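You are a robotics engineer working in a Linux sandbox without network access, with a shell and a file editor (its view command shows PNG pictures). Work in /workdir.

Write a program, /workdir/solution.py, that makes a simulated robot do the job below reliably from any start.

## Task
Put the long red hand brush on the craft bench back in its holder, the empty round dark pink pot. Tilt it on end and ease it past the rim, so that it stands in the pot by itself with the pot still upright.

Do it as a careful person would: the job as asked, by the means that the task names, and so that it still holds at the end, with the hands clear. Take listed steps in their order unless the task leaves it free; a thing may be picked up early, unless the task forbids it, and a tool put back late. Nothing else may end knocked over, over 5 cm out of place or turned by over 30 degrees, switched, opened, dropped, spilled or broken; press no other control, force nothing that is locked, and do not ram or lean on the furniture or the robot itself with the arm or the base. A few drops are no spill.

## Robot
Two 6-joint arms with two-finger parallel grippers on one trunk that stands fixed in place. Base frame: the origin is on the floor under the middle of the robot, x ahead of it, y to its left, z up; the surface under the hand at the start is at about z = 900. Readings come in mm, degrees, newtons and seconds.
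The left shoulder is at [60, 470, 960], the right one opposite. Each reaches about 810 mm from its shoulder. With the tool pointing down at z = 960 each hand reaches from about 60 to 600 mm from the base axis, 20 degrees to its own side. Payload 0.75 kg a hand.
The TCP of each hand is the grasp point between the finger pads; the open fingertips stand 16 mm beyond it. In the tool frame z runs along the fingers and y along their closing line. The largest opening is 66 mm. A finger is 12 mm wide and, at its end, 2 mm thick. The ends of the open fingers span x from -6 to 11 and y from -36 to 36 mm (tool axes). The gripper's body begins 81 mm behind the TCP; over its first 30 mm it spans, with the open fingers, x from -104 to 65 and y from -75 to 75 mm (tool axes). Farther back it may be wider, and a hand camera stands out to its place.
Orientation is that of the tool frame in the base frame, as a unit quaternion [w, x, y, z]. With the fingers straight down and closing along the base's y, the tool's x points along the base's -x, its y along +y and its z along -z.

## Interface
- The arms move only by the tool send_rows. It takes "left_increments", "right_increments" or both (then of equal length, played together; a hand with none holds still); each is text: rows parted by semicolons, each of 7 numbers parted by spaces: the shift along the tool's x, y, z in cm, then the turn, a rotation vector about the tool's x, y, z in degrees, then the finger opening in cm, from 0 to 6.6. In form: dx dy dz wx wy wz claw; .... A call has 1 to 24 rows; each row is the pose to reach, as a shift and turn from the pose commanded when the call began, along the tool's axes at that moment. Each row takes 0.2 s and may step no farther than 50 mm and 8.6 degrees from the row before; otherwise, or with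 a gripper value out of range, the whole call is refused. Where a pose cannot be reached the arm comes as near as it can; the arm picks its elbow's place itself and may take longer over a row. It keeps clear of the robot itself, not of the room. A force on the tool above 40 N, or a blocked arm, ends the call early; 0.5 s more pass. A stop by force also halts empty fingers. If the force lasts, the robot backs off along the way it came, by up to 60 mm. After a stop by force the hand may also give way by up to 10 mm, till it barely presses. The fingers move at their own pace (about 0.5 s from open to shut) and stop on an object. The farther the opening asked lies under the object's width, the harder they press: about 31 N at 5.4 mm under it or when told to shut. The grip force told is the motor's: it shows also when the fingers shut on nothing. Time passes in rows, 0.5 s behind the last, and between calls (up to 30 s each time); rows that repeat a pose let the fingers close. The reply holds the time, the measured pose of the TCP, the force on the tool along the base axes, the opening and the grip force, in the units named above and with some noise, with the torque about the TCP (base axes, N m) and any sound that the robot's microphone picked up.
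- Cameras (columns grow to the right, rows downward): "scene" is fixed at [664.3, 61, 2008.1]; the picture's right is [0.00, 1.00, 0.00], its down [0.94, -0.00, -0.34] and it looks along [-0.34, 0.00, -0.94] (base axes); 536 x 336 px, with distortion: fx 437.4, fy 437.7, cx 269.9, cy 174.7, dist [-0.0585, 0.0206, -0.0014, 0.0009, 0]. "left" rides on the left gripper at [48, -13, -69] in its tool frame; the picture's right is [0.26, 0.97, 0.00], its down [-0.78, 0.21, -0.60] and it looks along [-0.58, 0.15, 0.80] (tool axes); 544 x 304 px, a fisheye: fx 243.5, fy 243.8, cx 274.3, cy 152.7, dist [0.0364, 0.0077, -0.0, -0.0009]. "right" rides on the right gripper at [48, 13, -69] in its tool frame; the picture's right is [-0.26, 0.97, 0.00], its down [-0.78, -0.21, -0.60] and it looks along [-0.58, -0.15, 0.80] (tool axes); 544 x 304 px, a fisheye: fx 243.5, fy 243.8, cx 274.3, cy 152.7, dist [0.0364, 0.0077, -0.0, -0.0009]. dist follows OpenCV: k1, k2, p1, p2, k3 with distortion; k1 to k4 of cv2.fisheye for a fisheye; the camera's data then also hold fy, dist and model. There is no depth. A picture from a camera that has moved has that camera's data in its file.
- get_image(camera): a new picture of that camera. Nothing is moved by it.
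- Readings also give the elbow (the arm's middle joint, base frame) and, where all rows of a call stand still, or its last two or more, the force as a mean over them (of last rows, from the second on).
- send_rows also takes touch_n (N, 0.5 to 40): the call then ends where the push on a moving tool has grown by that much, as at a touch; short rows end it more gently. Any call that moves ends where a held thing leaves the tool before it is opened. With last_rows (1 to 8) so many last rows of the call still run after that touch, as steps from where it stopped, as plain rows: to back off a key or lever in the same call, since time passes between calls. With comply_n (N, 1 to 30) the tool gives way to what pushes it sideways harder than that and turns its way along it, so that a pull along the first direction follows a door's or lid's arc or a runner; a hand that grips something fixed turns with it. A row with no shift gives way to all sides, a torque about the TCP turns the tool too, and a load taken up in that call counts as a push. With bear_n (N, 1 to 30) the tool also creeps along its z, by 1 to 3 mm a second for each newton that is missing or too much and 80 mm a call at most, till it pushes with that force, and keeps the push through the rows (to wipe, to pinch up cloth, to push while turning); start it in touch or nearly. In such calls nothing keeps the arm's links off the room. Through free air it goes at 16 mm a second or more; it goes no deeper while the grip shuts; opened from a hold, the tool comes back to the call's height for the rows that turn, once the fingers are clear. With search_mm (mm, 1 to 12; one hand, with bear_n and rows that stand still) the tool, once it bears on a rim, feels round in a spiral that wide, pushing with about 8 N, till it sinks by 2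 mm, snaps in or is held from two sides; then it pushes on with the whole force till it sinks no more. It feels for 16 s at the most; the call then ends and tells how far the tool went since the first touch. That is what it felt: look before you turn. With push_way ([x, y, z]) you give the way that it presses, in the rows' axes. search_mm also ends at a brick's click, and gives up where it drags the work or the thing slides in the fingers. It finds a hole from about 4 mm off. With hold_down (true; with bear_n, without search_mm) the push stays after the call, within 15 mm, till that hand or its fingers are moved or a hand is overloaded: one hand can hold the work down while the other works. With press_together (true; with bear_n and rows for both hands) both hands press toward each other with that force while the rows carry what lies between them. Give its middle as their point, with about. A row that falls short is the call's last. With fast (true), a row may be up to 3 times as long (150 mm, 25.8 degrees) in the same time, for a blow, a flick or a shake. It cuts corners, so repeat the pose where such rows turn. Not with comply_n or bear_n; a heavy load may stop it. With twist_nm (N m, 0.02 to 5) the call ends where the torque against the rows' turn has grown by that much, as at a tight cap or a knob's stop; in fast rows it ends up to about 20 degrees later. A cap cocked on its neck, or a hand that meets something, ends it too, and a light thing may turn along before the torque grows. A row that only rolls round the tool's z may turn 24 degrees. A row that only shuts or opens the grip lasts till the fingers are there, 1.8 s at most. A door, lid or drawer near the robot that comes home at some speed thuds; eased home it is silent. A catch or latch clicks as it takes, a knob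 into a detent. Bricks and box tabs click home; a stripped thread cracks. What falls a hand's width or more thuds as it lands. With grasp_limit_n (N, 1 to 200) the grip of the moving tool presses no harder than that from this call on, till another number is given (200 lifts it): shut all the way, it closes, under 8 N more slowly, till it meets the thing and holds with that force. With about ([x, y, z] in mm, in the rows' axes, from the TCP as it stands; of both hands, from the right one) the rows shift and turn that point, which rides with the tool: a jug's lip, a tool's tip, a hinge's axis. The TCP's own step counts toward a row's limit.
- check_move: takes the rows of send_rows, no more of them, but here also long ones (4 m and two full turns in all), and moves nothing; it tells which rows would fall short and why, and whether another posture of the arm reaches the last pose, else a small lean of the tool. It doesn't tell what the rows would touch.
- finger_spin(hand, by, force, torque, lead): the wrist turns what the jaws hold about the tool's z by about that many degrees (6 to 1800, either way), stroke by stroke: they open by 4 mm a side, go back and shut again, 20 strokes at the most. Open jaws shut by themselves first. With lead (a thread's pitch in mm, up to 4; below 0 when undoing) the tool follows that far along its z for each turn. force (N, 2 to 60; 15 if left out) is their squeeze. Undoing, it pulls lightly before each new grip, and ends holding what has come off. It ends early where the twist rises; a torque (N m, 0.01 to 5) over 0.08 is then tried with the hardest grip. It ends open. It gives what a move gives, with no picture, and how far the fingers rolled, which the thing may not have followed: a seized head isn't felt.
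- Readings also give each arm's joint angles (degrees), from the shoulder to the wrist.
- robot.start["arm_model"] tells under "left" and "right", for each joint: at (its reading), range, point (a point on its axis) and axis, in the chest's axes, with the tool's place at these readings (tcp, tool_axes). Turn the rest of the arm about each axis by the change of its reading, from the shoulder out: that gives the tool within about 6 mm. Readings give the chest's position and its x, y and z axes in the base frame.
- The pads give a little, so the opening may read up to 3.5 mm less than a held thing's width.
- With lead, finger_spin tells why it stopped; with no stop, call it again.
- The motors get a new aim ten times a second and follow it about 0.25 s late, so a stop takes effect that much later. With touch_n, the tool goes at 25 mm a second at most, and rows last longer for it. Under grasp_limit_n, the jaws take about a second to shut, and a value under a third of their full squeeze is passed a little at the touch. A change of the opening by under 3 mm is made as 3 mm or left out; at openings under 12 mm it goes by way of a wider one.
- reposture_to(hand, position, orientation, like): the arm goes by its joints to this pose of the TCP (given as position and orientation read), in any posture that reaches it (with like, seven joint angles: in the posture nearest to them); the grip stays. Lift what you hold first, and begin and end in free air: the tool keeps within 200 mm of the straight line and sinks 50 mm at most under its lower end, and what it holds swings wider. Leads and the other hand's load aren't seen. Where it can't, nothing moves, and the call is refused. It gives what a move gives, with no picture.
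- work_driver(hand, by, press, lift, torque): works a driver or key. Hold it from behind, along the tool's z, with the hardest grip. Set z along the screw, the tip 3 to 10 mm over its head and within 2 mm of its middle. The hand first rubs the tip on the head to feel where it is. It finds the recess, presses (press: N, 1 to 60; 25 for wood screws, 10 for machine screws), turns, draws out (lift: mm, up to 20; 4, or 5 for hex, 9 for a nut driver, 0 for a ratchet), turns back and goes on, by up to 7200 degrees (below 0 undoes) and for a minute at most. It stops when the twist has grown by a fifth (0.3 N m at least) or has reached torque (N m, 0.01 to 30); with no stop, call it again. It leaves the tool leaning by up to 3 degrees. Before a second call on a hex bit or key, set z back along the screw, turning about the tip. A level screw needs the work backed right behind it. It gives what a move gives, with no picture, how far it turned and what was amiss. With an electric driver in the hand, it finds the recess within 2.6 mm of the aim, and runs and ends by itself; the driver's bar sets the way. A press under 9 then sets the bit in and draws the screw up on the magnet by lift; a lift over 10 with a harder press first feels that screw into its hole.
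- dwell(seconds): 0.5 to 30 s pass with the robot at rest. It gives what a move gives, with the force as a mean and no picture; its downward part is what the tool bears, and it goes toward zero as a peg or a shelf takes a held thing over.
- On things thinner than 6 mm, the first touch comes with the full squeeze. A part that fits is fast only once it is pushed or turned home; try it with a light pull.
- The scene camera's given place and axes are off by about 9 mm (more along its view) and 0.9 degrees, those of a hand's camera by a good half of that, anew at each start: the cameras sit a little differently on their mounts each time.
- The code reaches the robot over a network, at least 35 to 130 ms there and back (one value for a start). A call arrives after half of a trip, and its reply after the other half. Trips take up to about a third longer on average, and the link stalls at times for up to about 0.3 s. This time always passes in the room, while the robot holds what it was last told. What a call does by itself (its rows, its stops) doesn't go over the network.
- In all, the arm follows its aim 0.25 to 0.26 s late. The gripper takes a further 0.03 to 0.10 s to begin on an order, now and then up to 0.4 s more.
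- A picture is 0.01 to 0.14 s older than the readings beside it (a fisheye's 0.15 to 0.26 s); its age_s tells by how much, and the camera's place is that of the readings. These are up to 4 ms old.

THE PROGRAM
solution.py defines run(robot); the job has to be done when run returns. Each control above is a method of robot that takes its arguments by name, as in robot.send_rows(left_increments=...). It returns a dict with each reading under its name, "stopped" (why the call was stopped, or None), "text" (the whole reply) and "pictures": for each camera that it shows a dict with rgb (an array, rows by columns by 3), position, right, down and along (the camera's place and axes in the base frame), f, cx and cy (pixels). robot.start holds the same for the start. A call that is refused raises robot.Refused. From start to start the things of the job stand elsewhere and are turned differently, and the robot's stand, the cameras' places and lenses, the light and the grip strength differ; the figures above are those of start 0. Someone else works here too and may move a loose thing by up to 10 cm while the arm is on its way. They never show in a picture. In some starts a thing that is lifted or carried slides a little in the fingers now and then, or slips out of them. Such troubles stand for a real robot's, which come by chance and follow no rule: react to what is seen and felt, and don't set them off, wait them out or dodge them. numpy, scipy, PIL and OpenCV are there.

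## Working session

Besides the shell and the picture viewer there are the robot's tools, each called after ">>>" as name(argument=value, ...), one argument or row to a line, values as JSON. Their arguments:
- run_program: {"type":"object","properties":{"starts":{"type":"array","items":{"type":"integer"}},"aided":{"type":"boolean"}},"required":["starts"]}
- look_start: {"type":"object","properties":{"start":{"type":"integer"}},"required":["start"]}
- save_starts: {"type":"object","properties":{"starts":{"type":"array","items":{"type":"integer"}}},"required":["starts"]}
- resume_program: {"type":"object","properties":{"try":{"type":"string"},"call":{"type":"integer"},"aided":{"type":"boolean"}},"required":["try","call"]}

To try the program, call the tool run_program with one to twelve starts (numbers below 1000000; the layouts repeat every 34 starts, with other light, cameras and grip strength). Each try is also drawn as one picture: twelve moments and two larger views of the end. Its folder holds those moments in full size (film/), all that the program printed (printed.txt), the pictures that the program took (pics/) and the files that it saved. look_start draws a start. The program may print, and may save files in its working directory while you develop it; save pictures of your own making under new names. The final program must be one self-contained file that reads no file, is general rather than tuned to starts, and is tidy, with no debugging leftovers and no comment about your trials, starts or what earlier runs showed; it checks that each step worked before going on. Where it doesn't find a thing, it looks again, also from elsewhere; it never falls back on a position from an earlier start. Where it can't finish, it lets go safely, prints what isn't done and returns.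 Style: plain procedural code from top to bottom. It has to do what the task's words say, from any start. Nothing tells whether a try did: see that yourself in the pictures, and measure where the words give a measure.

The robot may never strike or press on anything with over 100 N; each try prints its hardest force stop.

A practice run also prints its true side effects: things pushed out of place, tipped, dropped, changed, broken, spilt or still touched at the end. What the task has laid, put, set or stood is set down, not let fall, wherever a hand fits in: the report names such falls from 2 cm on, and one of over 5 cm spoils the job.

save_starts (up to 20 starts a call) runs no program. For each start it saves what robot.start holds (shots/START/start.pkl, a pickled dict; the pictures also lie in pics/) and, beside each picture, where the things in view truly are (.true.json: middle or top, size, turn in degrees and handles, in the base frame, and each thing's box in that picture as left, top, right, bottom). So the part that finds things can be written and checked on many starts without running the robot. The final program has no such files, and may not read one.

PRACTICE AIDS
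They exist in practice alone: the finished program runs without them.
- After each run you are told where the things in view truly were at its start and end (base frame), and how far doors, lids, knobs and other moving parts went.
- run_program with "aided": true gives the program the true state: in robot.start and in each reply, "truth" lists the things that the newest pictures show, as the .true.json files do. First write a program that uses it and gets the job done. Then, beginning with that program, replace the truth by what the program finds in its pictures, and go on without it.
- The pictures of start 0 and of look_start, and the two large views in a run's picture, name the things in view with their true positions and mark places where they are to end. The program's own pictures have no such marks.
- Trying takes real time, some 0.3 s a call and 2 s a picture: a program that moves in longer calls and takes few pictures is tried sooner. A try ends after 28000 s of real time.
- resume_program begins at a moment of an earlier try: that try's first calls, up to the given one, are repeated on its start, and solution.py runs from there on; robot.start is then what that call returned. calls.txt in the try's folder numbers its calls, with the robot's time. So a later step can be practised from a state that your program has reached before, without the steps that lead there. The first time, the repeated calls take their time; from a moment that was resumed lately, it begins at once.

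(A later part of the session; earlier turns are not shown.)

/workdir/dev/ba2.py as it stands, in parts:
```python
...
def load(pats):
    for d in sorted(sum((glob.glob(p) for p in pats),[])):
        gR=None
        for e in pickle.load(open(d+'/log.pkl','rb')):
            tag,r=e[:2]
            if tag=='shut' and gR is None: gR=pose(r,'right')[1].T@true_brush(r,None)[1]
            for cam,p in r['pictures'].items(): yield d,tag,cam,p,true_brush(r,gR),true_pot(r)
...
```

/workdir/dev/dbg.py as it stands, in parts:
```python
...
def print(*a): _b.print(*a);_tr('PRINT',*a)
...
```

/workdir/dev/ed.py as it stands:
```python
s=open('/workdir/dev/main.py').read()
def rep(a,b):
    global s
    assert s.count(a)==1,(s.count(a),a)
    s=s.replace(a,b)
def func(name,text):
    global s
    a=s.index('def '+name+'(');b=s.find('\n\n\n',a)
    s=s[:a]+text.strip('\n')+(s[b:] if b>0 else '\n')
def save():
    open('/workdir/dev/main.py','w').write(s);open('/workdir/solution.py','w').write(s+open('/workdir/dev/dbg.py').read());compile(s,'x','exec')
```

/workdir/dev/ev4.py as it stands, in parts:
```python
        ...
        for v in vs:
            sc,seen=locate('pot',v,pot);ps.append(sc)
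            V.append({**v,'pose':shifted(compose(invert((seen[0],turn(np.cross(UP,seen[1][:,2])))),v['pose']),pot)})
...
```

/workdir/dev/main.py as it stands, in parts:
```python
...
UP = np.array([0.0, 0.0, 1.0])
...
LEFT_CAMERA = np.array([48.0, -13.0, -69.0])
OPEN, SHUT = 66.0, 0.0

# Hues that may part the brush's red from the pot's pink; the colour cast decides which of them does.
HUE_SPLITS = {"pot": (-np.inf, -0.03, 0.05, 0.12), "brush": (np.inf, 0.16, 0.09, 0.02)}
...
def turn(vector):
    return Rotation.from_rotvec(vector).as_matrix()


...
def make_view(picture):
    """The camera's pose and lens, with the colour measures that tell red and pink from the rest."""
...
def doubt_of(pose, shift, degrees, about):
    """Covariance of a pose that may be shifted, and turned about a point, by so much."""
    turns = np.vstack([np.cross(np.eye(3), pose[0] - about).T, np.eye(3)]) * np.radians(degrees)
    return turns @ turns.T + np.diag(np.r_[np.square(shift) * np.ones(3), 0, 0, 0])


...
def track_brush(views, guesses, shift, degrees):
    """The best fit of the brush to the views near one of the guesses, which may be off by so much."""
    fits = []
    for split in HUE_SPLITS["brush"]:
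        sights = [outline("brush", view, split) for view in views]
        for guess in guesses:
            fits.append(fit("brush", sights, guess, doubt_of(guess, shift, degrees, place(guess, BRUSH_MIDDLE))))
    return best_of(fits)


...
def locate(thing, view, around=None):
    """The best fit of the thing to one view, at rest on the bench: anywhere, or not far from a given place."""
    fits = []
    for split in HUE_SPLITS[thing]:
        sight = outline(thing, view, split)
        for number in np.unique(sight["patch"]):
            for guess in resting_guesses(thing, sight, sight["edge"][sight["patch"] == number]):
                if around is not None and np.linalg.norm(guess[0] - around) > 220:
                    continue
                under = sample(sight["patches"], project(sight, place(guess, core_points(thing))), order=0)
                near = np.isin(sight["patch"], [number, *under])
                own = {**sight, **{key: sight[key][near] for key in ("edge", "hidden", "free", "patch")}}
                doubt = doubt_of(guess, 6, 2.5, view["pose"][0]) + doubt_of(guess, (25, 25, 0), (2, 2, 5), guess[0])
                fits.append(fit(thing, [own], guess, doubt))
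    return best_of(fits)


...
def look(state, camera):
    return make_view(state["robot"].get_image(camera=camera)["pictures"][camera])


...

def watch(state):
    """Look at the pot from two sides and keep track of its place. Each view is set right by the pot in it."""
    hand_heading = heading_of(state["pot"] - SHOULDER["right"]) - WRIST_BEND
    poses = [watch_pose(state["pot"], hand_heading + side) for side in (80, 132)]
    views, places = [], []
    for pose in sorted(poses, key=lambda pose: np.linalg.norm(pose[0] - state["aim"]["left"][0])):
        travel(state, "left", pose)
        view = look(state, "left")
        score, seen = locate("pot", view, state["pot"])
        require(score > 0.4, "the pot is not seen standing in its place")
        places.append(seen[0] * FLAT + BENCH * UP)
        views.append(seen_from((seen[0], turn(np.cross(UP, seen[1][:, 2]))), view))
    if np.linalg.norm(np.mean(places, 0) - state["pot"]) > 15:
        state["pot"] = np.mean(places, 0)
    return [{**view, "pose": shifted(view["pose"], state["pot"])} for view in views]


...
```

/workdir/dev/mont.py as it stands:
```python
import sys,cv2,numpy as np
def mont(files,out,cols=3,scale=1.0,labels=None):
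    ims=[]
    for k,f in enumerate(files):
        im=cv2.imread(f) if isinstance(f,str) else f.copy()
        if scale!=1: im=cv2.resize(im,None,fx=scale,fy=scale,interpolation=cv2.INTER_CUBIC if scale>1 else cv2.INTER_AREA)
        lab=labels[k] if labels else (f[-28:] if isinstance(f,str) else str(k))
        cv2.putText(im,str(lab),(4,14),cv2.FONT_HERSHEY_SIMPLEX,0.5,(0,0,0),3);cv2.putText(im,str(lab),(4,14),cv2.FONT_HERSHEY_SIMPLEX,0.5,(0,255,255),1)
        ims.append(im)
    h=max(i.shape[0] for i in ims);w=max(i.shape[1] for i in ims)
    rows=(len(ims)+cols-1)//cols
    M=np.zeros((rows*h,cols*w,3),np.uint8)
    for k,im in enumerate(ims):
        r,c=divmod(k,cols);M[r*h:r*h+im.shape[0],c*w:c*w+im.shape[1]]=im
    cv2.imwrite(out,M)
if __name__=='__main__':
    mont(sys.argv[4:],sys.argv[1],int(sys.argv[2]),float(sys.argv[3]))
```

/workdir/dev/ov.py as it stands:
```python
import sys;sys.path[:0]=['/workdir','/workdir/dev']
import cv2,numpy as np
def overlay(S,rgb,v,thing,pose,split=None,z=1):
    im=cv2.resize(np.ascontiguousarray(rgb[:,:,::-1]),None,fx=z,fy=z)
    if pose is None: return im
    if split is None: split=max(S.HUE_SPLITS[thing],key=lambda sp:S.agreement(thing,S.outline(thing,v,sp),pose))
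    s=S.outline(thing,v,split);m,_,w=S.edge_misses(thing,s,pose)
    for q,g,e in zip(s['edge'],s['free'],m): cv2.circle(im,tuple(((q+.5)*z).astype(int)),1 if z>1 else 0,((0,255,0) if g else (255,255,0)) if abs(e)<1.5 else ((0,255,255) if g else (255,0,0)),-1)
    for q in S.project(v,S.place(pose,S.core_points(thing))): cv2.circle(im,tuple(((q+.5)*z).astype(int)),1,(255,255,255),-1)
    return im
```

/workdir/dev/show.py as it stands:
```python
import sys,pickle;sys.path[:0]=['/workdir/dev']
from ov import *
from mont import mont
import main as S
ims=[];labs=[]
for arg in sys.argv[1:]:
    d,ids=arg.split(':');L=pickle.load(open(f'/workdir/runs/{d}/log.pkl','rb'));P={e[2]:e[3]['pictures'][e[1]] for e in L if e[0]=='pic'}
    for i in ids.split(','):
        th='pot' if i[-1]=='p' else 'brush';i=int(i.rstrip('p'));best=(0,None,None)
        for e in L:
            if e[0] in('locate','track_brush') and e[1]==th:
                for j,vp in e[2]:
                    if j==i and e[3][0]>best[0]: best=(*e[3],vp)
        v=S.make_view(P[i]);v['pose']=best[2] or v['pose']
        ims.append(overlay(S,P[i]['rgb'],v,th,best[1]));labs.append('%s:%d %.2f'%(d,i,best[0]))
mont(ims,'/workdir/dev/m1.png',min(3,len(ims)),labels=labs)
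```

```bash
cd /workdir && head -110 runs/011_start16/trace.txt | grep -v '  m' | cut -c1-150; python3 dev/hand.py '011_start16' | head -30 | cut -c1-170; python3 dev/acc.py '011_*'
```

```text
   0.8 > search
   0.8 pic 0 scene
   0.8 < locate pot 0.86 [470, 84, 901][0, 0, 1]
   0.8 < search  [470, 84, 901][0, 0, 1]
   0.8 > search
   0.8 pic 1 scene
   0.8 < locate brush 0.94 [467, -240, 902][-155, 0, 0]
   0.8 < search  [467, -240, 902][-155, 0, 0]
   0.8 > pick_up
   0.8 < choose_grip  [0, 0, 52][176, 0, 180] True
  11.3 pic 2 right
  11.3 < locate brush 0.64 [455, -227, 900][-158, 1, 3]
  11.3 < track_brush  0.61 [456, -226, 900][-158, 1, 3]
  11.3 < choose_grip  [0, 0, 52][180, 0, 180] True
  14.1 pic 3 right
  14.1 < locate brush 0.62 [453, -227, 898][-158, 0, 5]
  14.1 < track_brush  0.63 [453, -228, 898][-158, 0, 6]
  16.6 pic 4 right
  16.6 < locate brush 0.60 [453, -227, 899][-158, 0, 5]
  16.6 < track_brush  0.60 [453, -228, 899][-158, 0, 6]
  25.4 < pick_up  True
  28.8 > turn_on_end
  38.3 > check_hold
  38.3 pic 5 right
  38.3 < track_brush  0.33 [2, 7, 51][-179, -1, -174]
  38.3 < check_hold  None
  41.4 < turn_on_end  None
  41.4 > measure
  45.2 pic 6 left
  45.2 < locate pot 0.85 [470, 77, 949][0, -1, -6]
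  53.0 pic 7 left
  53.0 < locate pot 0.73 [426, 120, 862][0, 7, 0]
  53.0 < track_brush  0.56 [493, 98, 1195][-91, 86, 60]
  53.0 < measure  [1, 5, 47][178, 0, -178]
  57.4 > measure
  58.5 pic 8 left
  58.5 < locate pot 0.53 [415, 128, 881][0, 4, 1]
  66.2 pic 9 left
  66.2 < locate pot 0.82 [472, 74, 948][0, -1, -6]
  66.2 < track_brush  0.54 [474, 120, 1166][-106, 89, 41]
  66.2 < measure  [-4, 1, 48][178, 1, -179]
  66.2 > sink
  74.1 < sink  None
  74.1 > measure
  74.9 pic 10 left
  74.9 < locate pot 0.28 [504, 8, 903][-1, -3, 1]
  74.9 PRINT Trouble: the pot is not seen standing in its place
  74.9 > free_hand
  80.3 > set_down
  80.3 > check_hold
  80.3 pic 11 right
  80.3 < track_brush  0.24 [2, 8, 50][-179, -1, -174]
  80.3 < check_hold  None
  94.3 > sink
/workdir/runs/011_start16
    1   0.8              gap 66.1 F 0.0 inhand   B [448.0, -219.0, 939.0] 0 P [450. 100. 955.]
   17  25.4 pick_up      gap 33.8 F 31.4 inhand [-0.9 -2.2 10.5] piv 0.1 B [449.0, -222.0, 939.0] 0 P [450. 100. 955.]
   26  45.2 measure      gap 33.8 F 30.2 inhand [-1.1  1.4  9.6] piv -0.7 B [459.0, 81.0, 1194.0] 87 P [450. 100. 955.]
   67 101.8 sink         gap 33.8 F 30.2 inhand [-0.9 -2.3 10.5] piv -0.3 B [465.0, -291.0, 939.0] 0 P [450. 100. 955.]
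   69 104.5 let_go       gap 43.7 F 0.1 inhand   B [459.0, -297.0, 939.0] 0 P [450. 100. 955.]
   70 105.9 let_go       gap 65.7 F 0.1 inhand   B [459.0, -297.0, 939.0] 0 P [450. 100. 955.]
   90 129.9 pick_up      gap 33.4 F 30.5 inhand [-2.7 -1.6 10. ] piv 0.0 B [459.0, -301.0, 939.0] 1 P [450. 100. 955.]
  109 168.8 measure      gap 33.4 F 31.1 inhand [-3.   2.   8.8] piv -1.1 B [441.0, 98.0, 1169.0] 89 P [450. 100. 955.]
  127 196.6 check_hold   gap 33.4 F 30.7 inhand [-2.3 -1.6 10.1] piv 0.5 B [461.0, -293.0, 965.0] 2 P [450. 100. 955.]
  138 206.6 let_go       gap 43.3 F 0.0 inhand   B [460.0, -297.0, 939.0] 0 P [450. 100. 955.]
  139 208.1 let_go       gap 66.1 F 0.0 inhand   B [460.0, -297.0, 939.0] 0 P [450. 100. 955.]
  160 233.6 pick_up      gap 33.8 F 30.8 inhand [-2.4 -1.6 10.8] piv -0.2 B [460.0, -298.0, 939.0] 0 P [450. 100. 955.]
  184 276.9 sink         gap 33.8 F 30.6 inhand [-3.4  2.2  9.9] piv -1.2 B [444.0, 97.0, 1151.0] 90 P [450. 100. 955.]
  198 300.3 check_hold   gap 33.8 F 31.6 inhand [-1.5 -1.9 11.7] piv 0.7 B [462.0, -293.0, 963.0] 1 P [450. 100. 955.]
  211 312.1 let_go       gap 43.7 F 0.1 inhand   B [463.0, -293.0, 939.0] 0 P [450. 100. 955.]
  212 313.5 let_go       gap 65.7 F 0.1 inhand   B [463.0, -293.0, 939.0] 0 P [450. 100. 955.]
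  230 336.8 pick_up      gap 34.6 F 31.0 inhand [-2.5 -0.9 10.5] piv -2.7 B [464.0, -297.0, 939.0] 1 P [450. 100. 955.]
  235 348.5 turn_on_end  gap 33.4 F 28.1 inhand [-5.3  3.   7.9] piv 0.1 B [435.0, -95.0, 1195.0] 89 P [450. 100. 955.]
  245 368.8 measure      gap 31.9 F 29.7 inhand [-8.7  1.5  1.5] piv 3.0 B [442.0, 91.0, 1172.0] 92 P [450. 100. 955.]
  266 400.3 check_hold   gap 31.5 F 28.2 inhand [-8.  -0.1  2.7] piv 9.8 B [463.0, -294.0, 1096.0] 7 P [450. 100. 955.]
  267 404.2 check_hold   gap 31.5 F 28.0 inhand [-6.9 -0.8  1.3] piv 18.1 B [456.0, -297.0, 972.0] 15 P [450. 100. 955.]
  273 409.3 sink         gap 31.5 F 28.0 inhand [-8.2 -0.3  1. ] piv 13.8 B [458.0, -297.0, 964.0] 12 P [450. 100. 955.]
  275 411.0 sink         gap 31.5 F 27.6 inhand [-8.5 -0.   0.9] piv 7.1 B [457.0, -297.0, 949.0] 6 P [450. 100. 955.]
  277 412.8 sink         gap 31.2 F 27.3 inhand [-9.  -0.3  0.5] piv 3.0 B [458.0, -296.0, 940.0] 4 P [450. 100. 955.]
  282 418.2 let_go       gap 41.0 F 0.2 inhand [-9.3  2.2 -0.8] piv 2.8 B [456.0, -299.0, 939.0] 0 P [450. 100. 955.]
  283 419.6 let_go       gap 66.1 F 0.0 inhand   B [456.0, -299.0, 939.0] 0 P [450. 100. 955.]
  304 445.4 pick_up      gap 32.7 F 30.2 inhand [-0.1 -1.1  6. ] piv 0.6 B [457.0, -304.0, 939.0] 0 P [450. 100. 955.]
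  308 456.4 turn_on_end  gap 32.3 F 29.3 inhand [-2.   1.3  4.6] piv 5.6 B [435.0, -92.0, 1194.0] 91 P [450. 100. 955.]
  378 556.7 let_go       gap 42.6 F 0.0 inhand   B [462.0, -294.0, 939.0] 0 P [450. 100. 955.]
/workdir/runs/011_start11
  true [ 10.4   6.8 154.4] lean [-2.1  0.5] err [ 2.9 -3.1  2.5] [-1.   1.4] sc 0.58 [0.93, 0.89] poterr [  4. -17.]
  true [  0.3   4.2 139.1] lean [-0.2 -2. ] err [ 0.5 -5.2 -1.8] [-0.1  2.1] sc 0.62 [0.89, 0.94] poterr [  4. -17.]
  true [-1.6  6.  74. ] lean [ 0.6 -1.8] err [ 2.6 -5.   5.1] [-0.9  2. ] sc 0.51 [0.73, 0.76] poterr [  4. -17.]
  true [-2.4  6.6  4. ] lean [ 0.6 -1.8] err [ 2.6 -4.1  7.5] [-1.1  1.2] sc 0.34 [0.73, 0.75] poterr [  4. -17.]
/workdir/runs/011_start16
  true [ -1.9 -27.6 153. ] lean [2.6 2.8] err [ 1.6 -3.2  1.6] [-0.4  0.4] sc 0.56 [0.85, 0.73] poterr [-2. -2.]
  true [ -2.9  -1.7 125.9] lean [1.2 1.5] err [ 2.3  4.3 -1.7] [-0.3 -0.8] sc 0.54 [0.53, 0.82] poterr [-2. -2.]
  true [ -2.2 -28.6 153.1] lean [3.1 3. ] err [ 2.8 -1.9  2.6] [-0.6 -0.3] sc 0.57 [0.86, 0.77] poterr [-1. -4.]
  true [ -2.3   1.  126. ] lean [0.5 1.2] err [ 0.8  1.1 -5.3] [-0.3 -0.5] sc 0.55 [0.53, 0.81] poterr [-1. -4.]
  true [ -1.7 -26.2 151. ] lean [2.7 2.6] err [ 1.8 -1.9  3.4] [-0.4  0. ] sc 0.59 [0.86, 0.79] poterr [-1. -4.]
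  true [ -2.5  -0.2 126.9] lean [1.  0.9] err [ 2.2 -0.2  4.3] [-0.9 -0.4] sc 0.61 [0.76, 0.81] poterr [-1. -4.]
  true [ -1.3 -27.9 152.1] lean [2.5 3.2] err [ 2.1 -0.3  1.2] [-0.5 -0.2] sc 0.54 [0.85, 0.73] poterr [-3. -3.]
  true [ -3.7  -1.  126.2] lean [-1.1  0.9] err [ 3.4  4.1 -4.4] [-0.5  0.7] sc 0.45 [0.49, 0.79] poterr [-3. -3.]
  true [ -0.5 -29.8 152.1] lean [2.5 2.8] err [ 2.8 -0.5  4.2] [-0.6  0.1] sc 0.54 [0.86, 0.79] poterr [-1. -3.]
  true [ -1.4   3.6 125.9] lean [ 0.5 -0.2] err [ 1.7  3.3 -6.4] [0.2 0.8] sc 0.48 [0.49, 0.8] poterr [-1. -3.]
  true [ -3.1  -5.1 147.1] lean [-0.4 -0.5] err [ 2.5 -1.9  0. ] [-0.3 -0.4] sc 0.53 [0.85, 0.85] poterr [-1. -3.]
  true [ -1.3   4.  135. ] lean [-0.   0.5] err [ 2.1 -2.1  0.8] [-0.6  0.6] sc 0.58 [0.77, 0.82] poterr [-1. -3.]
  true [ 20.8 -20.  153.2] lean [-7.6 -1.2] err [ 1.7 -1.2  1.7] [-0.4 -0.1] sc 0.50 [0.85, 0.73] poterr [-3. -3.]
  true [ -1.8   2.8 135. ] lean [0.3 0.3] err [ 2.4  1.2 -2.1] [-0.7  0. ] sc 0.53 [0.52, 0.84] poterr [-3. -3.]
  true [ -1.9  -1.2 134.9] lean [ 0.8 -0.4] err [ 2.4 -1.5  1.1] [-0.1 -0. ] sc 0.60 [0.85, 0.82] poterr [-3. -3.]
  true [ 23.4 -21.8 142.8] lean [-6.6 -3.1] err [ 1.9 -2.4  1.8] [-0.   0.6] sc 0.62 [0.86, 0.76] poterr [-1. -2.]
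  true [ -2.4   2.5 134. ] lean [-2.5 -1.4] err [ 3.8 -4.1  3.1] [-1.   0.8] sc 0.48 [0.78, 0.78] poterr [-1. -2.]
  true [ 47.9 -21.3 138.8] lean [-9.2 -1.1] err [ 4.7 -1.5  3.1] [-0.8  0.4] sc 0.54 [0.86, 0.82] poterr [-4. -5.]
  true [ -3.6   4.7 133.9] lean [ 0.4 -0.7] err [ 4.1 -4.1  2.9] [-1.   0.1] sc 0.55 [0.8, 0.78] poterr [-4. -5.]
  true [-6.6  5.1 67.1] lean [1.6 0.1] err [ 5.2 -3.  14.3] [ 1.5 -0.4] sc 0.48 [0.47, 0.45] poterr [-4. -5.]
/workdir/runs/011_start23
  true [-23.3 -28.7 150.2] lean [ 3.7 -7.9] err [3.2 0.  0.4] [-0.7  0.4] sc 0.66 [0.94, 0.92] poterr [-2.  2.]
  true [ -0.8  -1.9 134. ] lean [ 0.2 -0.2] err [ 1.4 -1.6  1.6] [-0.2 -0.1] sc 0.64 [0.9, 0.94] poterr [-2.  2.]
  true [-3.7 -0.6 68.9] lean [ 1.2 -0.2] err [ 3.5 -0.6  6.2] [-0.9  0. ] sc 0.57 [0.79, 0.73] poterr [-2.  2.]
  true [-1.6 -5.9  4. ] lean [0.3 1. ] err [-0.6  4.4  1.4] [ 0.2 -0.9] sc 0.37 [0.77, 0.76] poterr [-2.  2.]
/workdir/runs/011_start3
  true [  7.   10.7 154.3] lean [ 3.  -4.8] err [ 1.1 -4.  -0. ] [-0.6  1. ] sc 0.57 [0.93, 0.93] poterr [1. 7.]
  true [ -4.3   1.5 133.9] lean [ 0.9 -1. ] err [ 3.8 -1.3  0.5] [-0.9 -0. ] sc 0.61 [0.86, 0.93] poterr [1. 7.]
  true [-2.8 -0.8 65.9] lean [1.  0.3] err [ 3.1 -1.   3.8] [-1.3 -0.1] sc 0.53 [0.75, 0.75] poterr [1. 7.]
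  true [-1.4 -0.3  3.9] lean [1.  0.2] err [0.6 1.6 2.4] [-0.6 -1.2] sc 0.34 [0.74, 0.73] poterr [1. 7.]
/workdir/runs/011_start33
  true [ -4.5  -5.3 148.8] lean [2.4 0.1] err [ 0.2 -0.2  1.1] [0.1 0.2] sc 0.51 [0.88, 0.91] poterr [-4. -5.]
  true [ -3.4   1.9 127.9] lean [ 1.2 -0.3] err [ 1.4 -2.6  2.3] [-0.2  0.4] sc 0.58 [0.85, 0.84] poterr [-4. -5.]
  true [-3.3 -0.3 64.9] lean [ 1.  -0.3] err [ 2.2 -1.   9.4] [-0.5  0. ] sc 0.45 [0.73, 0.71] poterr [-4. -5.]
  true [-2.   0.1  4. ] lean [ 0.2 -0.2] err [0.1 2.1 9.5] [0.  0.5] sc 0.32 [0.62, 0.62] poterr [-4. -5.]
/workdir/runs/011_start8
  true [-23.9  -6.  148.8] lean [ 3.1 -0.2] err [0.6 0.3 0.1] [ 0.1 -0.2] sc 0.63 [0.91, 0.91] poterr [-18.  -6.]
  true [  1.  -2. 137.] lean [-0.4  0.2] err [1.8 1.2 1. ] [ 0.2 -0.7] sc 0.64 [0.86, 0.91] poterr [-18.  -6.]
  true [-0.7 -4.3 69. ] lean [-0.2  1. ] err [1.7 2.  1.7] [-0.5  0. ] sc 0.54 [0.73, 0.69] poterr [-18.  -6.]
  true [ 0.5 -4.   4.1] lean [-0.4  0.7] err [-2.1 -1.4  2.7] [1.2 2.6] sc 0.31 [0.52, 0.72] poterr [-18.  -6.]
```

```bash
cd /workdir && python3 dev/show.py 011_start16:6p,7p,8p,9p,10p 011_start8:12p; grep -n 'PRINT\|pot 0\.[0-6]' runs/011_start16/trace.txt | cut -c1-100; python3 dev/hand.py '011_start16' | tail -22 | cut -c1-150
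```

```text
64:  58.5 < locate pot 0.53 [415, 128, 881][0, 4, 1]
84:  74.9 < locate pot 0.28 [504, 8, 903][-1, -3, 1]
85:  74.9 PRINT Trouble: the pot is not seen standing in its place
183: 163.1 < locate pot 0.53 [418, 127, 881][0, 4, 1]
203: 179.3 < locate pot 0.35 [497, 23, 912][-1, -3, 0]
204: 179.3 PRINT Trouble: the pot is not seen standing in its place
321: 282.8 < locate pot 0.37 [496, 30, 917][0, -4, 0]
322: 282.8 PRINT Trouble: the pot is not seen standing in its place
417: 370.7 < locate pot 0.49 [412, 128, 883][0, 3, 2]
438: 387.5 < locate pot 0.35 [498, 12, 907][-1, -2, 0]
439: 387.5 PRINT Trouble: the pot is not seen standing in its place
539: 480.0 < locate pot 0.49 [414, 128, 884][-1, 3, 1]
591: 525.4 < locate pot 0.34 [513, 5, 899][0, 1, -1]
592: 525.4 PRINT Trouble: the pot is not seen standing in its place
689: 616.5 < locate pot 0.52 [415, 128, 880][0, 4, 1]
725: 647.2 < locate pot 0.46 [415, 128, 884][0, 3, 1]
729: 654.8 < locate pot 0.35 [518, -1, 901][1, 2, -2]
730: 654.8 PRINT Trouble: the pot is not seen standing in its place
854: 767.3 < locate pot 0.33 [498, 24, 913][0, -4, 0]
855: 767.3 PRINT Trouble: the pot is not seen standing in its place
976: 879.0 < locate pot 0.47 [478, 1, 935][0, -2, -4]
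980: 886.4 < locate pot 0.45 [422, 66, 877][0, 4, 1]
995: 894.8 < locate pot 0.38 [415, 69, 889][-1, 1, 1]
996: 894.8 PRINT Trouble: the pot is not seen standing in its place
1027: 929.7 PRINT Not done: the brush does not stand in the pot.
  456 677.5 sink         gap 32.7 F 27.6 inhand [-3.1 -1.   5.6] piv 4.8 B [463.0, -294.0, 949.0] 5 P [450. 100. 955.]
  457 678.3 sink         gap 32.7 F 27.7 inhand [-2.9 -0.5  5.1] piv 0.5 B [462.0, -295.0, 940.0] 3 P [450. 100. 955.]
  461 682.6 let_go       gap 42.6 F 0.2 inhand   B [456.0, -296.0, 939.0] 16 P [450. 100. 955.]
  462 684.1 let_go       gap 66.1 F 0.0 inhand   B [451.0, -287.0, 918.0] 90 P [450. 100. 955.]
  485 714.0 pick_up      gap 21.7 F 31.0 inhand [-39.6  19.4   3.1] piv -15.4 B [450.0, -290.0, 918.0] 90 P [450. 100. 955.]
  493 729.6 check_hold   gap 21.7 F 31.0 inhand [-41.7  20.5   4.8] piv -11.4 B [398.0, -10.0, 1186.0] 88 P [450. 100. 955.]
  525 779.6 check_hold   gap 21.7 F 30.9 inhand [-49.   20.5  10.6] piv -8.2 B [451.0, -264.0, 1070.0] 88 P [454.  41. 955.]
  536 792.0 sink         gap 21.7 F 31.1 inhand [-49.6  19.3   4.8] piv -14.0 B [454.0, -261.0, 921.0] 89 P [454.  41. 955.]
  539 794.5 sink         gap 21.7 F 31.0 inhand [-48.4  18.7   0. ] piv -19.3 B [456.0, -260.0, 919.0] 90 P [454.  41. 955.]
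  542 798.0 let_go       gap 31.5 F 0.0 inhand [-48.8  19.4   1. ] piv -15.7 B [454.0, -261.0, 918.0] 90 P [454.  41. 955.]
  543 799.4 let_go       gap 65.4 F 0.0 inhand   B [454.0, -261.0, 918.0] 90 P [454.  41. 955.]
  564 828.4 pick_up      gap 21.7 F 31.1 inhand [-43.5  20.1   7. ] piv -15.6 B [453.0, -263.0, 918.0] 90 P [454.  41. 955.]
  569 835.6 turn_on_end  gap 21.7 F 30.4 inhand [-43.7  19.4  19.6] piv -0.9 B [453.0, -263.0, 1066.0] 86 P [454.  41. 955.]
  573 846.1 check_hold   gap 21.7 F 30.7 inhand [-51.   20.9  16.5] piv -3.8 B [483.0, 38.0, 1177.0] 89 P [454.  41. 955.]
  589 873.7 sink         gap 21.7 F 30.7 inhand [-55.1  20.   18.3] piv -3.2 B [447.0, 48.0, 1164.0] 89 P [454.  41. 955.]
  612 908.6 check_hold   gap 21.7 F 31.0 inhand [-55.6  20.6  36.1] piv 10.9 B [403.0, -280.0, 1065.0] 88 P [454.  -6. 955.]
  613 912.8 check_hold   gap 21.7 F 31.0 inhand [-56.5  19.6  31.6] piv 6.8 B [431.0, -265.0, 939.0] 87 P [454.  -6. 955.]
  615 914.5 sink         gap 21.7 F 31.4 inhand [-58.4  19.1  26.6] piv 2.5 B [432.0, -265.0, 932.0] 88 P [454.  -6. 955.]
  618 917.0 sink         gap 21.7 F 31.5 inhand [-59.2  19.8  22.7] piv -1.6 B [432.0, -266.0, 921.0] 89 P [454.  -6. 955.]
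  620 918.6 sink         gap 21.7 F 31.1 inhand [-60.4  20.1  15.9] piv -7.5 B [433.0, -265.0, 919.0] 89 P [454.  -6. 955.]
  624 923.0 let_go       gap 31.5 F 0.1 inhand [-60.3  19.3  14.9] piv -2.9 B [431.0, -265.0, 918.0] 90 P [454.  -6. 955.]
  625 924.4 let_go       gap 65.7 F 0.0 inhand   B [431.0, -265.0, 918.0] 90 P [454.  -6. 955.]
```

View /workdir/dev/m1.png

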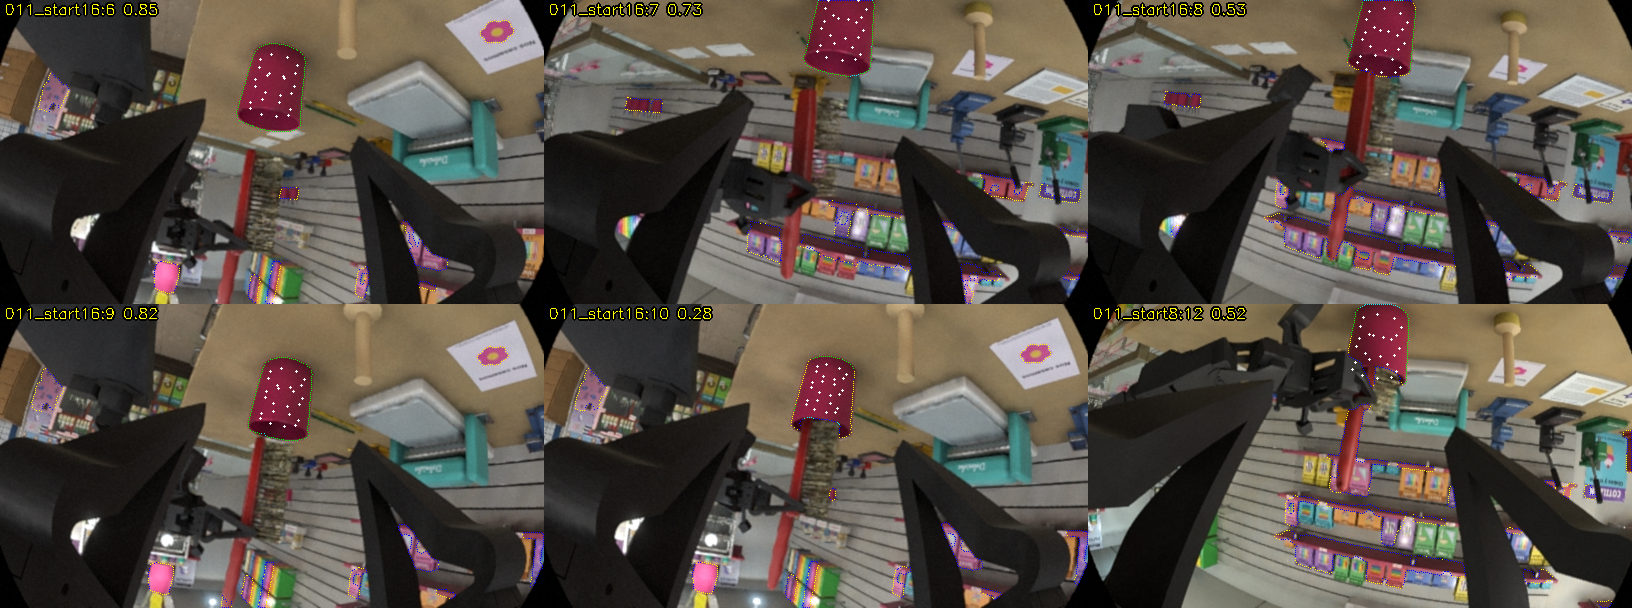

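```bash
cd /workdir && cat > dev/tr.py <<'EOF'
import sys,pickle
d,a,b=sys.argv[1],float(sys.argv[2]),float(sys.argv[3]);n=0;st=''
for e in pickle.load(open(f'/workdir/runs/{d}/log.pkl','rb')):
    if e[0]=='enter': st=e[1]
    if e[0] in('move','pic'): n+=1
    if e[0]=='move' and a<=e[2]['time']<=b:
        r=e[2];T={t['name']:t for t in r.get('truth',[])};h='l' if 'left_increments' in e[1] else 'r'
        print(n,r['time'],st,h,r['right_position'],r['right_finger_gap'],r['right_wrist_force'],*[(T[k]['centre'],T[k]['tilt']) for k in('hand brush','pen pot') if k in T])
EOF
python3 dev/tr.py 011_start16 766 781;python3 dev/tr.py 011_start16 894 909; python3 dev/tr.py 011_start16 670 685; python3 dev/tr.py 011_start3 55 112
```

```text
519 766.4 sink r [428.1, 124.4, 1156.1] 21.7 [3.0, 9.4, 2.9] ([442.0, 108.0, 1112.0], 90) ([450.0, 100.0, 955.0], 0)
520 767.3 measure l [428.1, 124.4, 1155.6] 21.7 [2.5, 7.9, 4.1] ([442.0, 108.0, 1111.0], 90) ([450.0, 100.0, 955.0], 0)
522 769.7 free_hand r [426.0, 122.3, 1216.2] 21.7 [-6.7, -17.9, -11.3] ([440.0, 105.0, 1174.0], 91) ([450.0, 100.0, 955.0], 0)
523 773.5 free_hand l [426.4, 121.6, 1218.2] 21.7 [-4.4, -11.9, -9.0] ([440.0, 105.0, 1175.0], 90) ([450.0, 100.0, 955.0], 0)
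525 779.6 check_hold r [500.4, -244.4, 1080.4] 21.7 [-18.0, -8.5, -11.3] ([451.0, -264.0, 1070.0], 88) ([454.0, 41.0, 955.0], 0)
606 894.0 sink r [420.4, 59.5, 1144.9] 21.7 [-0.5, 1.3, -10.2] ([439.0, 44.0, 1087.0], 91) ([454.0, 41.0, 955.0], 0)
607 894.8 measure l [420.3, 59.5, 1145.4] 21.7 [1.4, 1.7, -8.7] ([439.0, 44.0, 1088.0], 91) ([454.0, 41.0, 955.0], 0)
609 897.2 free_hand r [419.3, 61.9, 1212.0] 21.7 [-2.7, -7.7, -11.7] ([439.0, 47.0, 1156.0], 91) ([454.0, 41.0, 955.0], 0)
610 902.2 free_hand l [419.5, 61.0, 1215.0] 21.7 [0.2, 0.7, -7.0] ([439.0, 47.0, 1158.0], 90) ([454.0, 41.0, 955.0], 0)
612 908.6 check_hold r [465.3, -260.8, 1088.9] 21.7 [-15.5, -7.4, -10.9] ([403.0, -280.0, 1065.0], 88) ([454.0, -6.0, 955.0], 0)
448 670.7 check_hold r [462.6, -295.8, 975.0] 32.3 [17.1, 7.0, 3.7] ([461.0, -295.0, 970.0], 14) ([450.0, 100.0, 955.0], 0)
449 671.5 check_hold r [464.2, -295.4, 974.1] 32.3 [15.2, 6.4, 4.6] ([463.0, -295.0, 969.0], 14) ([450.0, 100.0, 955.0], 0)
450 672.3 check_hold r [464.3, -295.3, 974.2] 32.3 [-1.8, -0.5, -3.1] ([463.0, -295.0, 969.0], 14) ([450.0, 100.0, 955.0], 0)
451 673.4 check_hold r [464.8, -295.3, 974.4] 32.3 [-6.6, -4.0, -4.6] ([463.0, -295.0, 969.0], 14) ([450.0, 100.0, 955.0], 0)
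452 674.2 sink r [468.8, -294.0, 974.6] 32.3 [3.8, 1.5, 4.9] ([467.0, -294.0, 969.0], 14) ([450.0, 100.0, 955.0], 0)
453 675.0 sink r [467.5, -294.5, 972.5] 32.3 [4.3, 0.8, 6.5] ([466.0, -294.0, 967.0], 13) ([450.0, 100.0, 955.0], 0)
454 675.8 sink r [466.6, -293.9, 965.8] 32.3 [-0.6, 0.1, 3.3] ([464.0, -293.0, 961.0], 10) ([450.0, 100.0, 955.0], 0)
455 676.7 sink r [464.9, -294.8, 960.4] 32.7 [4.7, 1.6, 7.6] ([463.0, -294.0, 955.0], 8) ([450.0, 100.0, 955.0], 0)
456 677.5 sink r [466.2, -294.3, 954.6] 32.7 [5.0, 2.2, 7.0] ([463.0, -294.0, 949.0], 5) ([450.0, 100.0, 955.0], 0)
457 678.3 sink r [464.9, -294.9, 945.1] 32.7 [8.4, 3.3, 6.3] ([462.0, -295.0, 940.0], 3) ([450.0, 100.0, 955.0], 0)
458 679.2 sink r [465.9, -294.9, 943.6] 32.3 [3.3, 0.8, 12.3] ([462.0, -295.0, 939.0], 3) ([450.0, 100.0, 955.0], 0)
459 680.0 sink r [467.3, -293.3, 943.5] 32.3 [2.8, 0.9, 15.6] ([464.0, -293.0, 939.0], 3) ([450.0, 100.0, 955.0], 0)
460 681.2 sink r [462.7, -296.2, 944.8] 32.3 [-14.0, -6.6, -7.1] ([459.0, -296.0, 941.0], 3) ([450.0, 100.0, 955.0], 0)
461 682.6 let_go r [462.9, -295.6, 947.3] 42.6 [-12.5, -6.6, -5.3] ([456.0, -296.0, 939.0], 16) ([450.0, 100.0, 955.0], 0)
462 684.1 let_go r [463.0, -295.1, 947.5] 66.1 [-1.5, -1.9, 0.6] ([451.0, -287.0, 918.0], 90) ([450.0, 100.0, 955.0], 0)
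37 55.0 measure l [417.3, 92.1, 1180.2] 35.7 [2.6, 3.6, -4.8] ([443.0, 95.0, 1173.0], 89) ([450.0, 100.0, 955.0], 0)
39 60.5 measure l [417.5, 91.5, 1182.6] 35.7 [2.1, 4.5, -4.5] ([443.0, 95.0, 1175.0], 89) ([450.0, 100.0, 955.0], 0)
40 62.6 measure l [417.5, 91.2, 1183.5] 35.7 [2.9, 5.2, -3.9] ([443.0, 94.0, 1176.0], 89) ([450.0, 100.0, 955.0], 0)
42 63.9 sink r [417.8, 91.0, 1184.9] 35.7 [6.6, 13.9, 2.2] ([444.0, 94.0, 1178.0], 90) ([450.0, 100.0, 955.0], 0)
43 64.7 sink r [415.8, 92.1, 1184.5] 35.7 [1.1, 1.4, -1.4] ([442.0, 95.0, 1177.0], 90) ([450.0, 100.0, 955.0], 0)
44 65.4 sink r [415.8, 92.0, 1184.1] 35.7 [1.1, 2.4, 1.7] ([442.0, 95.0, 1177.0], 90) ([450.0, 100.0, 955.0], 0)
45 66.2 sink r [415.9, 92.0, 1183.1] 35.7 [-1.5, -4.0, 1.4] ([442.0, 95.0, 1176.0], 90) ([450.0, 100.0, 955.0], 0)
46 67.1 sink r [416.7, 93.7, 1177.6] 35.7 [-1.8, -3.5, 2.4] ([442.0, 97.0, 1165.0], 89) ([450.0, 100.0, 955.0], 0)
47 67.9 sink r [416.9, 94.3, 1172.5] 35.7 [1.0, 1.4, 3.7] ([443.0, 97.0, 1160.0], 89) ([450.0, 100.0, 955.0], 0)
48 68.6 sink r [416.5, 93.8, 1163.8] 35.7 [1.7, 4.6, 3.2] ([443.0, 97.0, 1151.0], 89) ([450.0, 100.0, 955.0], 0)
49 69.4 sink r [416.5, 93.6, 1159.3] 35.7 [0.9, 4.1, 2.7] ([443.0, 96.0, 1147.0], 89) ([450.0, 100.0, 955.0], 0)
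50 70.1 sink r [416.2, 93.1, 1153.0] 35.7 [1.4, 3.7, 2.7] ([442.0, 96.0, 1140.0], 89) ([450.0, 100.0, 955.0], 0)
51 70.8 sink r [416.0, 93.3, 1149.5] 35.7 [-0.1, 1.3, 3.6] ([443.0, 96.0, 1137.0], 89) ([450.0, 100.0, 955.0], 0)
52 71.6 sink r [417.0, 95.5, 1141.5] 35.7 [1.9, 0.4, 2.7] ([443.0, 98.0, 1129.0], 89) ([450.0, 100.0, 955.0], 0)
53 72.3 sink r [417.1, 93.4, 1132.9] 35.7 [3.3, 3.9, 2.7] ([444.0, 95.0, 1120.0], 89) ([450.0, 100.0, 955.0], 0)
54 73.1 sink r [417.0, 93.3, 1130.3] 35.7 [2.0, 1.5, 4.2] ([444.0, 95.0, 1118.0], 89) ([450.0, 100.0, 955.0], 0)
55 73.8 sink r [417.2, 93.9, 1124.4] 35.7 [2.2, -0.7, 2.8] ([444.0, 96.0, 1111.0], 89) ([450.0, 100.0, 955.0], 0)
56 74.6 measure l [417.2, 94.0, 1123.9] 35.7 [1.3, 0.3, 2.9] ([444.0, 96.0, 1111.0], 89) ([450.0, 100.0, 955.0], 0)
58 80.0 measure l [417.1, 93.9, 1121.5] 35.7 [1.4, 0.4, 1.9] ([444.0, 96.0, 1108.0], 89) ([450.0, 100.0, 955.0], 0)
59 82.2 measure l [417.2, 94.1, 1120.5] 35.7 [-0.4, -0.6, 1.7] ([444.0, 96.0, 1108.0], 89) ([450.0, 100.0, 955.0], 0)
61 83.5 sink r [417.5, 95.1, 1116.9] 35.7 [-0.5, -4.5, 1.6] ([444.0, 97.0, 1104.0], 89) ([450.0, 100.0, 955.0], 0)
62 84.2 sink r [416.4, 95.1, 1111.6] 35.7 [1.3, 3.5, 2.2] ([443.0, 97.0, 1098.0], 89) ([450.0, 100.0, 955.0], 0)
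63 85.0 sink r [415.3, 95.3, 1105.9] 35.7 [1.0, 2.4, 3.1] ([442.0, 97.0, 1093.0], 89) ([450.0, 100.0, 955.0], 0)
64 85.7 sink r [416.7, 96.5, 1098.9] 35.7 [1.9, 1.3, 4.5] ([444.0, 98.0, 1085.0], 89) ([450.0, 100.0, 955.0], 0)
65 86.5 sink r [416.4, 95.3, 1092.6] 35.7 [1.4, 2.5, 3.5] ([443.0, 97.0, 1079.0], 89) ([450.0, 100.0, 955.0], 0)
66 87.2 sink r [416.7, 94.9, 1089.3] 35.7 [2.2, 1.5, 4.3] ([444.0, 96.0, 1076.0], 89) ([450.0, 100.0, 955.0], 0)
67 88.0 sink r [416.7, 95.7, 1083.0] 35.7 [1.4, 2.8, 3.6] ([444.0, 97.0, 1069.0], 89) ([450.0, 100.0, 955.0], 0)
68 88.7 sink r [417.3, 94.7, 1076.6] 35.7 [1.9, 1.8, 3.1] ([445.0, 95.0, 1063.0], 89) ([450.0, 100.0, 955.0], 0)
69 89.4 sink r [417.4, 95.4, 1070.0] 35.7 [-0.4, -3.0, 1.6] ([445.0, 96.0, 1056.0], 88) ([450.0, 100.0, 955.0], 0)
70 90.3 sink r [416.4, 95.5, 1064.3] 35.7 [0.0, 1.4, 3.0] ([444.0, 96.0, 1051.0], 88) ([450.0, 100.0, 955.0], 0)
71 91.0 sink r [417.4, 95.1, 1059.6] 35.7 [1.2, 2.0, 3.6] ([445.0, 96.0, 1046.0], 89) ([450.0, 100.0, 955.0], 0)
72 91.8 sink r [416.8, 95.1, 1059.5] 35.7 [2.9, 4.7, 7.9] ([444.0, 96.0, 1046.0], 89) ([450.0, 100.0, 955.0], 0)
73 92.5 sink r [416.6, 95.6, 1059.4] 35.7 [0.7, 2.0, 9.1] ([444.0, 96.0, 1046.0], 89) ([450.0, 100.0, 955.0], 0)
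74 93.7 sink r [417.4, 96.1, 1059.3] 35.7 [-2.9, -5.4, -1.6] ([445.0, 97.0, 1046.0], 89) ([450.0, 100.0, 955.0], 0)
75 94.4 measure l [417.4, 96.1, 1059.3] 35.7 [-3.7, -5.3, -0.6] ([445.0, 97.0, 1046.0], 89) ([450.0, 100.0, 955.0], 0)
77 99.9 measure l [417.5, 96.2, 1059.4] 35.7 [-1.0, -2.4, -0.5] ([445.0, 97.0, 1046.0], 89) ([450.0, 100.0, 955.0], 0)
78 102.0 measure l [417.5, 96.3, 1059.4] 35.7 [-2.3, -1.8, 0.3] ([445.0, 97.0, 1046.0], 89) ([450.0, 100.0, 955.0], 0)
80 103.9 let_go r [417.5, 96.3, 1059.3] 45.6 [0.9, 0.4, 0.9] ([443.0, 95.0, 1046.0], 90) ([450.0, 100.0, 955.0], 0)
81 105.3 let_go r [417.5, 96.3, 1059.3] 65.7 [0.7, 0.3, 1.8] ([443.0, 95.0, 1046.0], 90) ([450.0, 100.0, 955.0], 0)
82 110.4 let_go r [302.5, 21.8, 1140.2] 65.7 [5.3, 15.6, 0.6] ([443.0, 95.0, 1046.0], 90) ([450.0, 100.0, 955.0], 0)
83 111.8 free_hand r [302.0, 20.2, 1148.1] 65.7 [-0.6, 1.8, -8.6] ([443.0, 95.0, 1046.0], 90) ([450.0, 100.0, 955.0], 0)
```

```bash
cd /workdir && cat > /tmp/e.py <<'EOF'
import sys;sys.path.insert(0,'dev')
from ed import *
rep('''doubt = doubt_of(guess, 6, 2.5, view["pose"][0]) +''','''doubt = doubt_of(guess, 6, sway, view["pose"][0]) +''')
rep('''    fits = []
    for split in HUE_SPLITS[thing]:''','''    fits, sway = [], SWAY if thing == "pot" else 2.5
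    for split in HUE_SPLITS[thing]:''')
rep("OPEN, SHUT = 66.0, 0.0\n","OPEN, SHUT = 66.0, 0.0\nSWAY=7\n")
save()
EOF
python3 /tmp/e.py; cat > dev/ev5.py <<'EOF'
import os;os.environ['OMP_NUM_THREADS']=os.environ['OPENBLAS_NUM_THREADS']='1'
from acc import *
import main as M
D=[]
for d in sorted(glob.glob('/workdir/runs/'+sys.argv[1])):
    P={};pot=None
    for e in pickle.load(open(d+'/log.pkl','rb')):
        if e[0]=='locate' and e[1]=='pot' and pot is None: pot=e[3][1][0]
        if e[0]=='pic' and e[1]=='left': D.append((d[14:],e[2],make_view(e[3]['pictures'][e[1]]),pot))
for cfg in sys.argv[2:]:
    exec(cfg,M.__dict__)
    o=[(round(float(locate('pot',v,pot)[0]),2),d,i) for d,i,v,pot in D]
    print(cfg,len(o),np.mean([x[0] for x in o]).round(3),sorted(o)[:8])
EOF
cd dev; (python3 ev5.py '01[01]_*' SWAY=2.5 SWAY=10 & python3 ev5.py '01[01]_*' SWAY=5 SWAY=7; wait)
```

```text
SWAY=2.5 201 0.78 [(0.28, '011_start16', 10), (0.33, '011_start16', 89), (0.34, '011_start16', 62), (0.35, '011_start16', 22), (0.35, '011_start16', 46), (0.35, '011_start16', 77), (0.37, '011_start16', 34), (0.38, '011_start16', 103)]
SWAY=10 201 0.803 [(0.3, '011_start16', 77), (0.4, '011_start16', 10), (0.47, '011_start16', 46), (0.51, '011_start16', 62), (0.54, '011_start16', 22), (0.57, '011_start16', 76), (0.6, '011_start16', 89), (0.6, '011_start8', 12)]
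SWAY=5 201 0.797 [(0.3, '011_start16', 77), (0.38, '011_start16', 10), (0.39, '011_start16', 46), (0.41, '011_start16', 89), (0.42, '011_start16', 62), (0.44, '011_start16', 34), (0.46, '011_start16', 22), (0.52, '011_start16', 76)]
SWAY=7 201 0.801 [(0.3, '011_start16', 77), (0.4, '011_start16', 10), (0.47, '011_start16', 46), (0.47, '011_start16', 89), (0.51, '011_start16', 22), (0.52, '011_start16', 62), (0.55, '011_start16', 76), (0.59, '011_start16', 34)]
```

```bash
cd /workdir && cat > /tmp/e.py <<'EOF'
import sys;sys.path.insert(0,'dev')
from ed import *
rep('''def watch(state):''','''def sight_pot(view, around):
    """Find the pot from a camera that may truly look higher or lower than read. Gives score, pose and that view."""
    eye, axes = view["pose"]
    views = [{**view, "pose": (eye, turn(nod * np.cross(UP, axes[:, 2])) @ axes)} for nod in (0, -0.1, 0.1)]
    return max([(*locate("pot", view, around), view) for view in views], key=lambda found: found[0])


def watch(state):''')
rep('''        view = look(state, "left")
        score, seen = locate("pot", view, state["pot"])
''','''        score, seen, view = sight_pot(look(state, "left"), state["pot"])
''')
save()
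EOF
python3 /tmp/e.py; cd dev; sed -i "s/locate('pot',v,pot)\[0\]/sight_pot(v,pot)[0]/" ev5.py; time (python3 ev5.py '01[01]_*' SWAY=2.5 & python3 ev5.py '01[01]_*' SWAY=5; wait)
```

```text
SWAY=2.5 201 0.829 [(0.65, '011_start33', 18), (0.67, '010_start5', 15), (0.69, '011_start8', 12), (0.7, '010_start13', 15), (0.72, '010_start15', 15), (0.72, '010_start5', 12), (0.72, '011_start16', 76), (0.72, '011_start16', 102)]
SWAY=5 201 0.83 [(0.65, '011_start33', 18), (0.68, '010_start5', 15), (0.69, '011_start8', 12), (0.7, '010_start13', 15), (0.72, '010_start15', 15), (0.72, '011_start16', 102), (0.72, '011_start16', 103), (0.72, '011_start33', 17)]
real	0m41.671s
user	1m16.038s
sys	0m1.596s
```

```bash
cd /workdir/dev && sed -i "s/sc,seen=locate('pot',v,pot)/sc,seen,v=sight_pot(v,pot)/" ev4.py && (python3 ev4.py '01[01]_*' SWAY=2.5 & python3 ev4.py '01[01]_*' SWAY=6; wait)
```

```text
SWAY=6
  0 13 mean [-0.1  0.8  2.9 34.2 72.7] std [1.  2.1 1.9] max [1.8 6.  6.3] min [29. 65.]
  1 7 mean [ 1.8 -0.7  4.4 36.6 74.6] std [0.8 0.4 2.6] max [3.1 1.2 9.4] min [33. 73.]
  2 13 mean [ 2.4 -1.1  5.4 52.7 74.6] std [1.  1.6 2.5] max [4.6 4.6 9.6] min [41. 72.]
  3 43 mean [ 1.8 -1.3  1.5 58.6 86.6] std [1.1 1.6 1.6] max [4.3 5.1 4.1] min [49. 77.]
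SWAY=2.5
  0 13 mean [-0.1  0.9  3.6 34.  72.4] std [0.9 2.  1.9] max [1.7 6.  7.6] min [31. 65.]
  1 7 mean [ 1.8 -0.6  4.8 36.3 74.3] std [0.8 0.4 2.4] max [3.  1.2 9.6] min [33. 72.]
  2 13 mean [ 2.3 -1.1  5.8 52.5 74.5] std [1.1 1.6 2.9] max [ 4.6  4.4 11.9] min [42. 72.]
  3 43 mean [ 1.8 -1.3  1.5 58.8 86.5] std [1.1 1.6 1.6] max [4.5 4.9 4. ] min [48. 76.]
```

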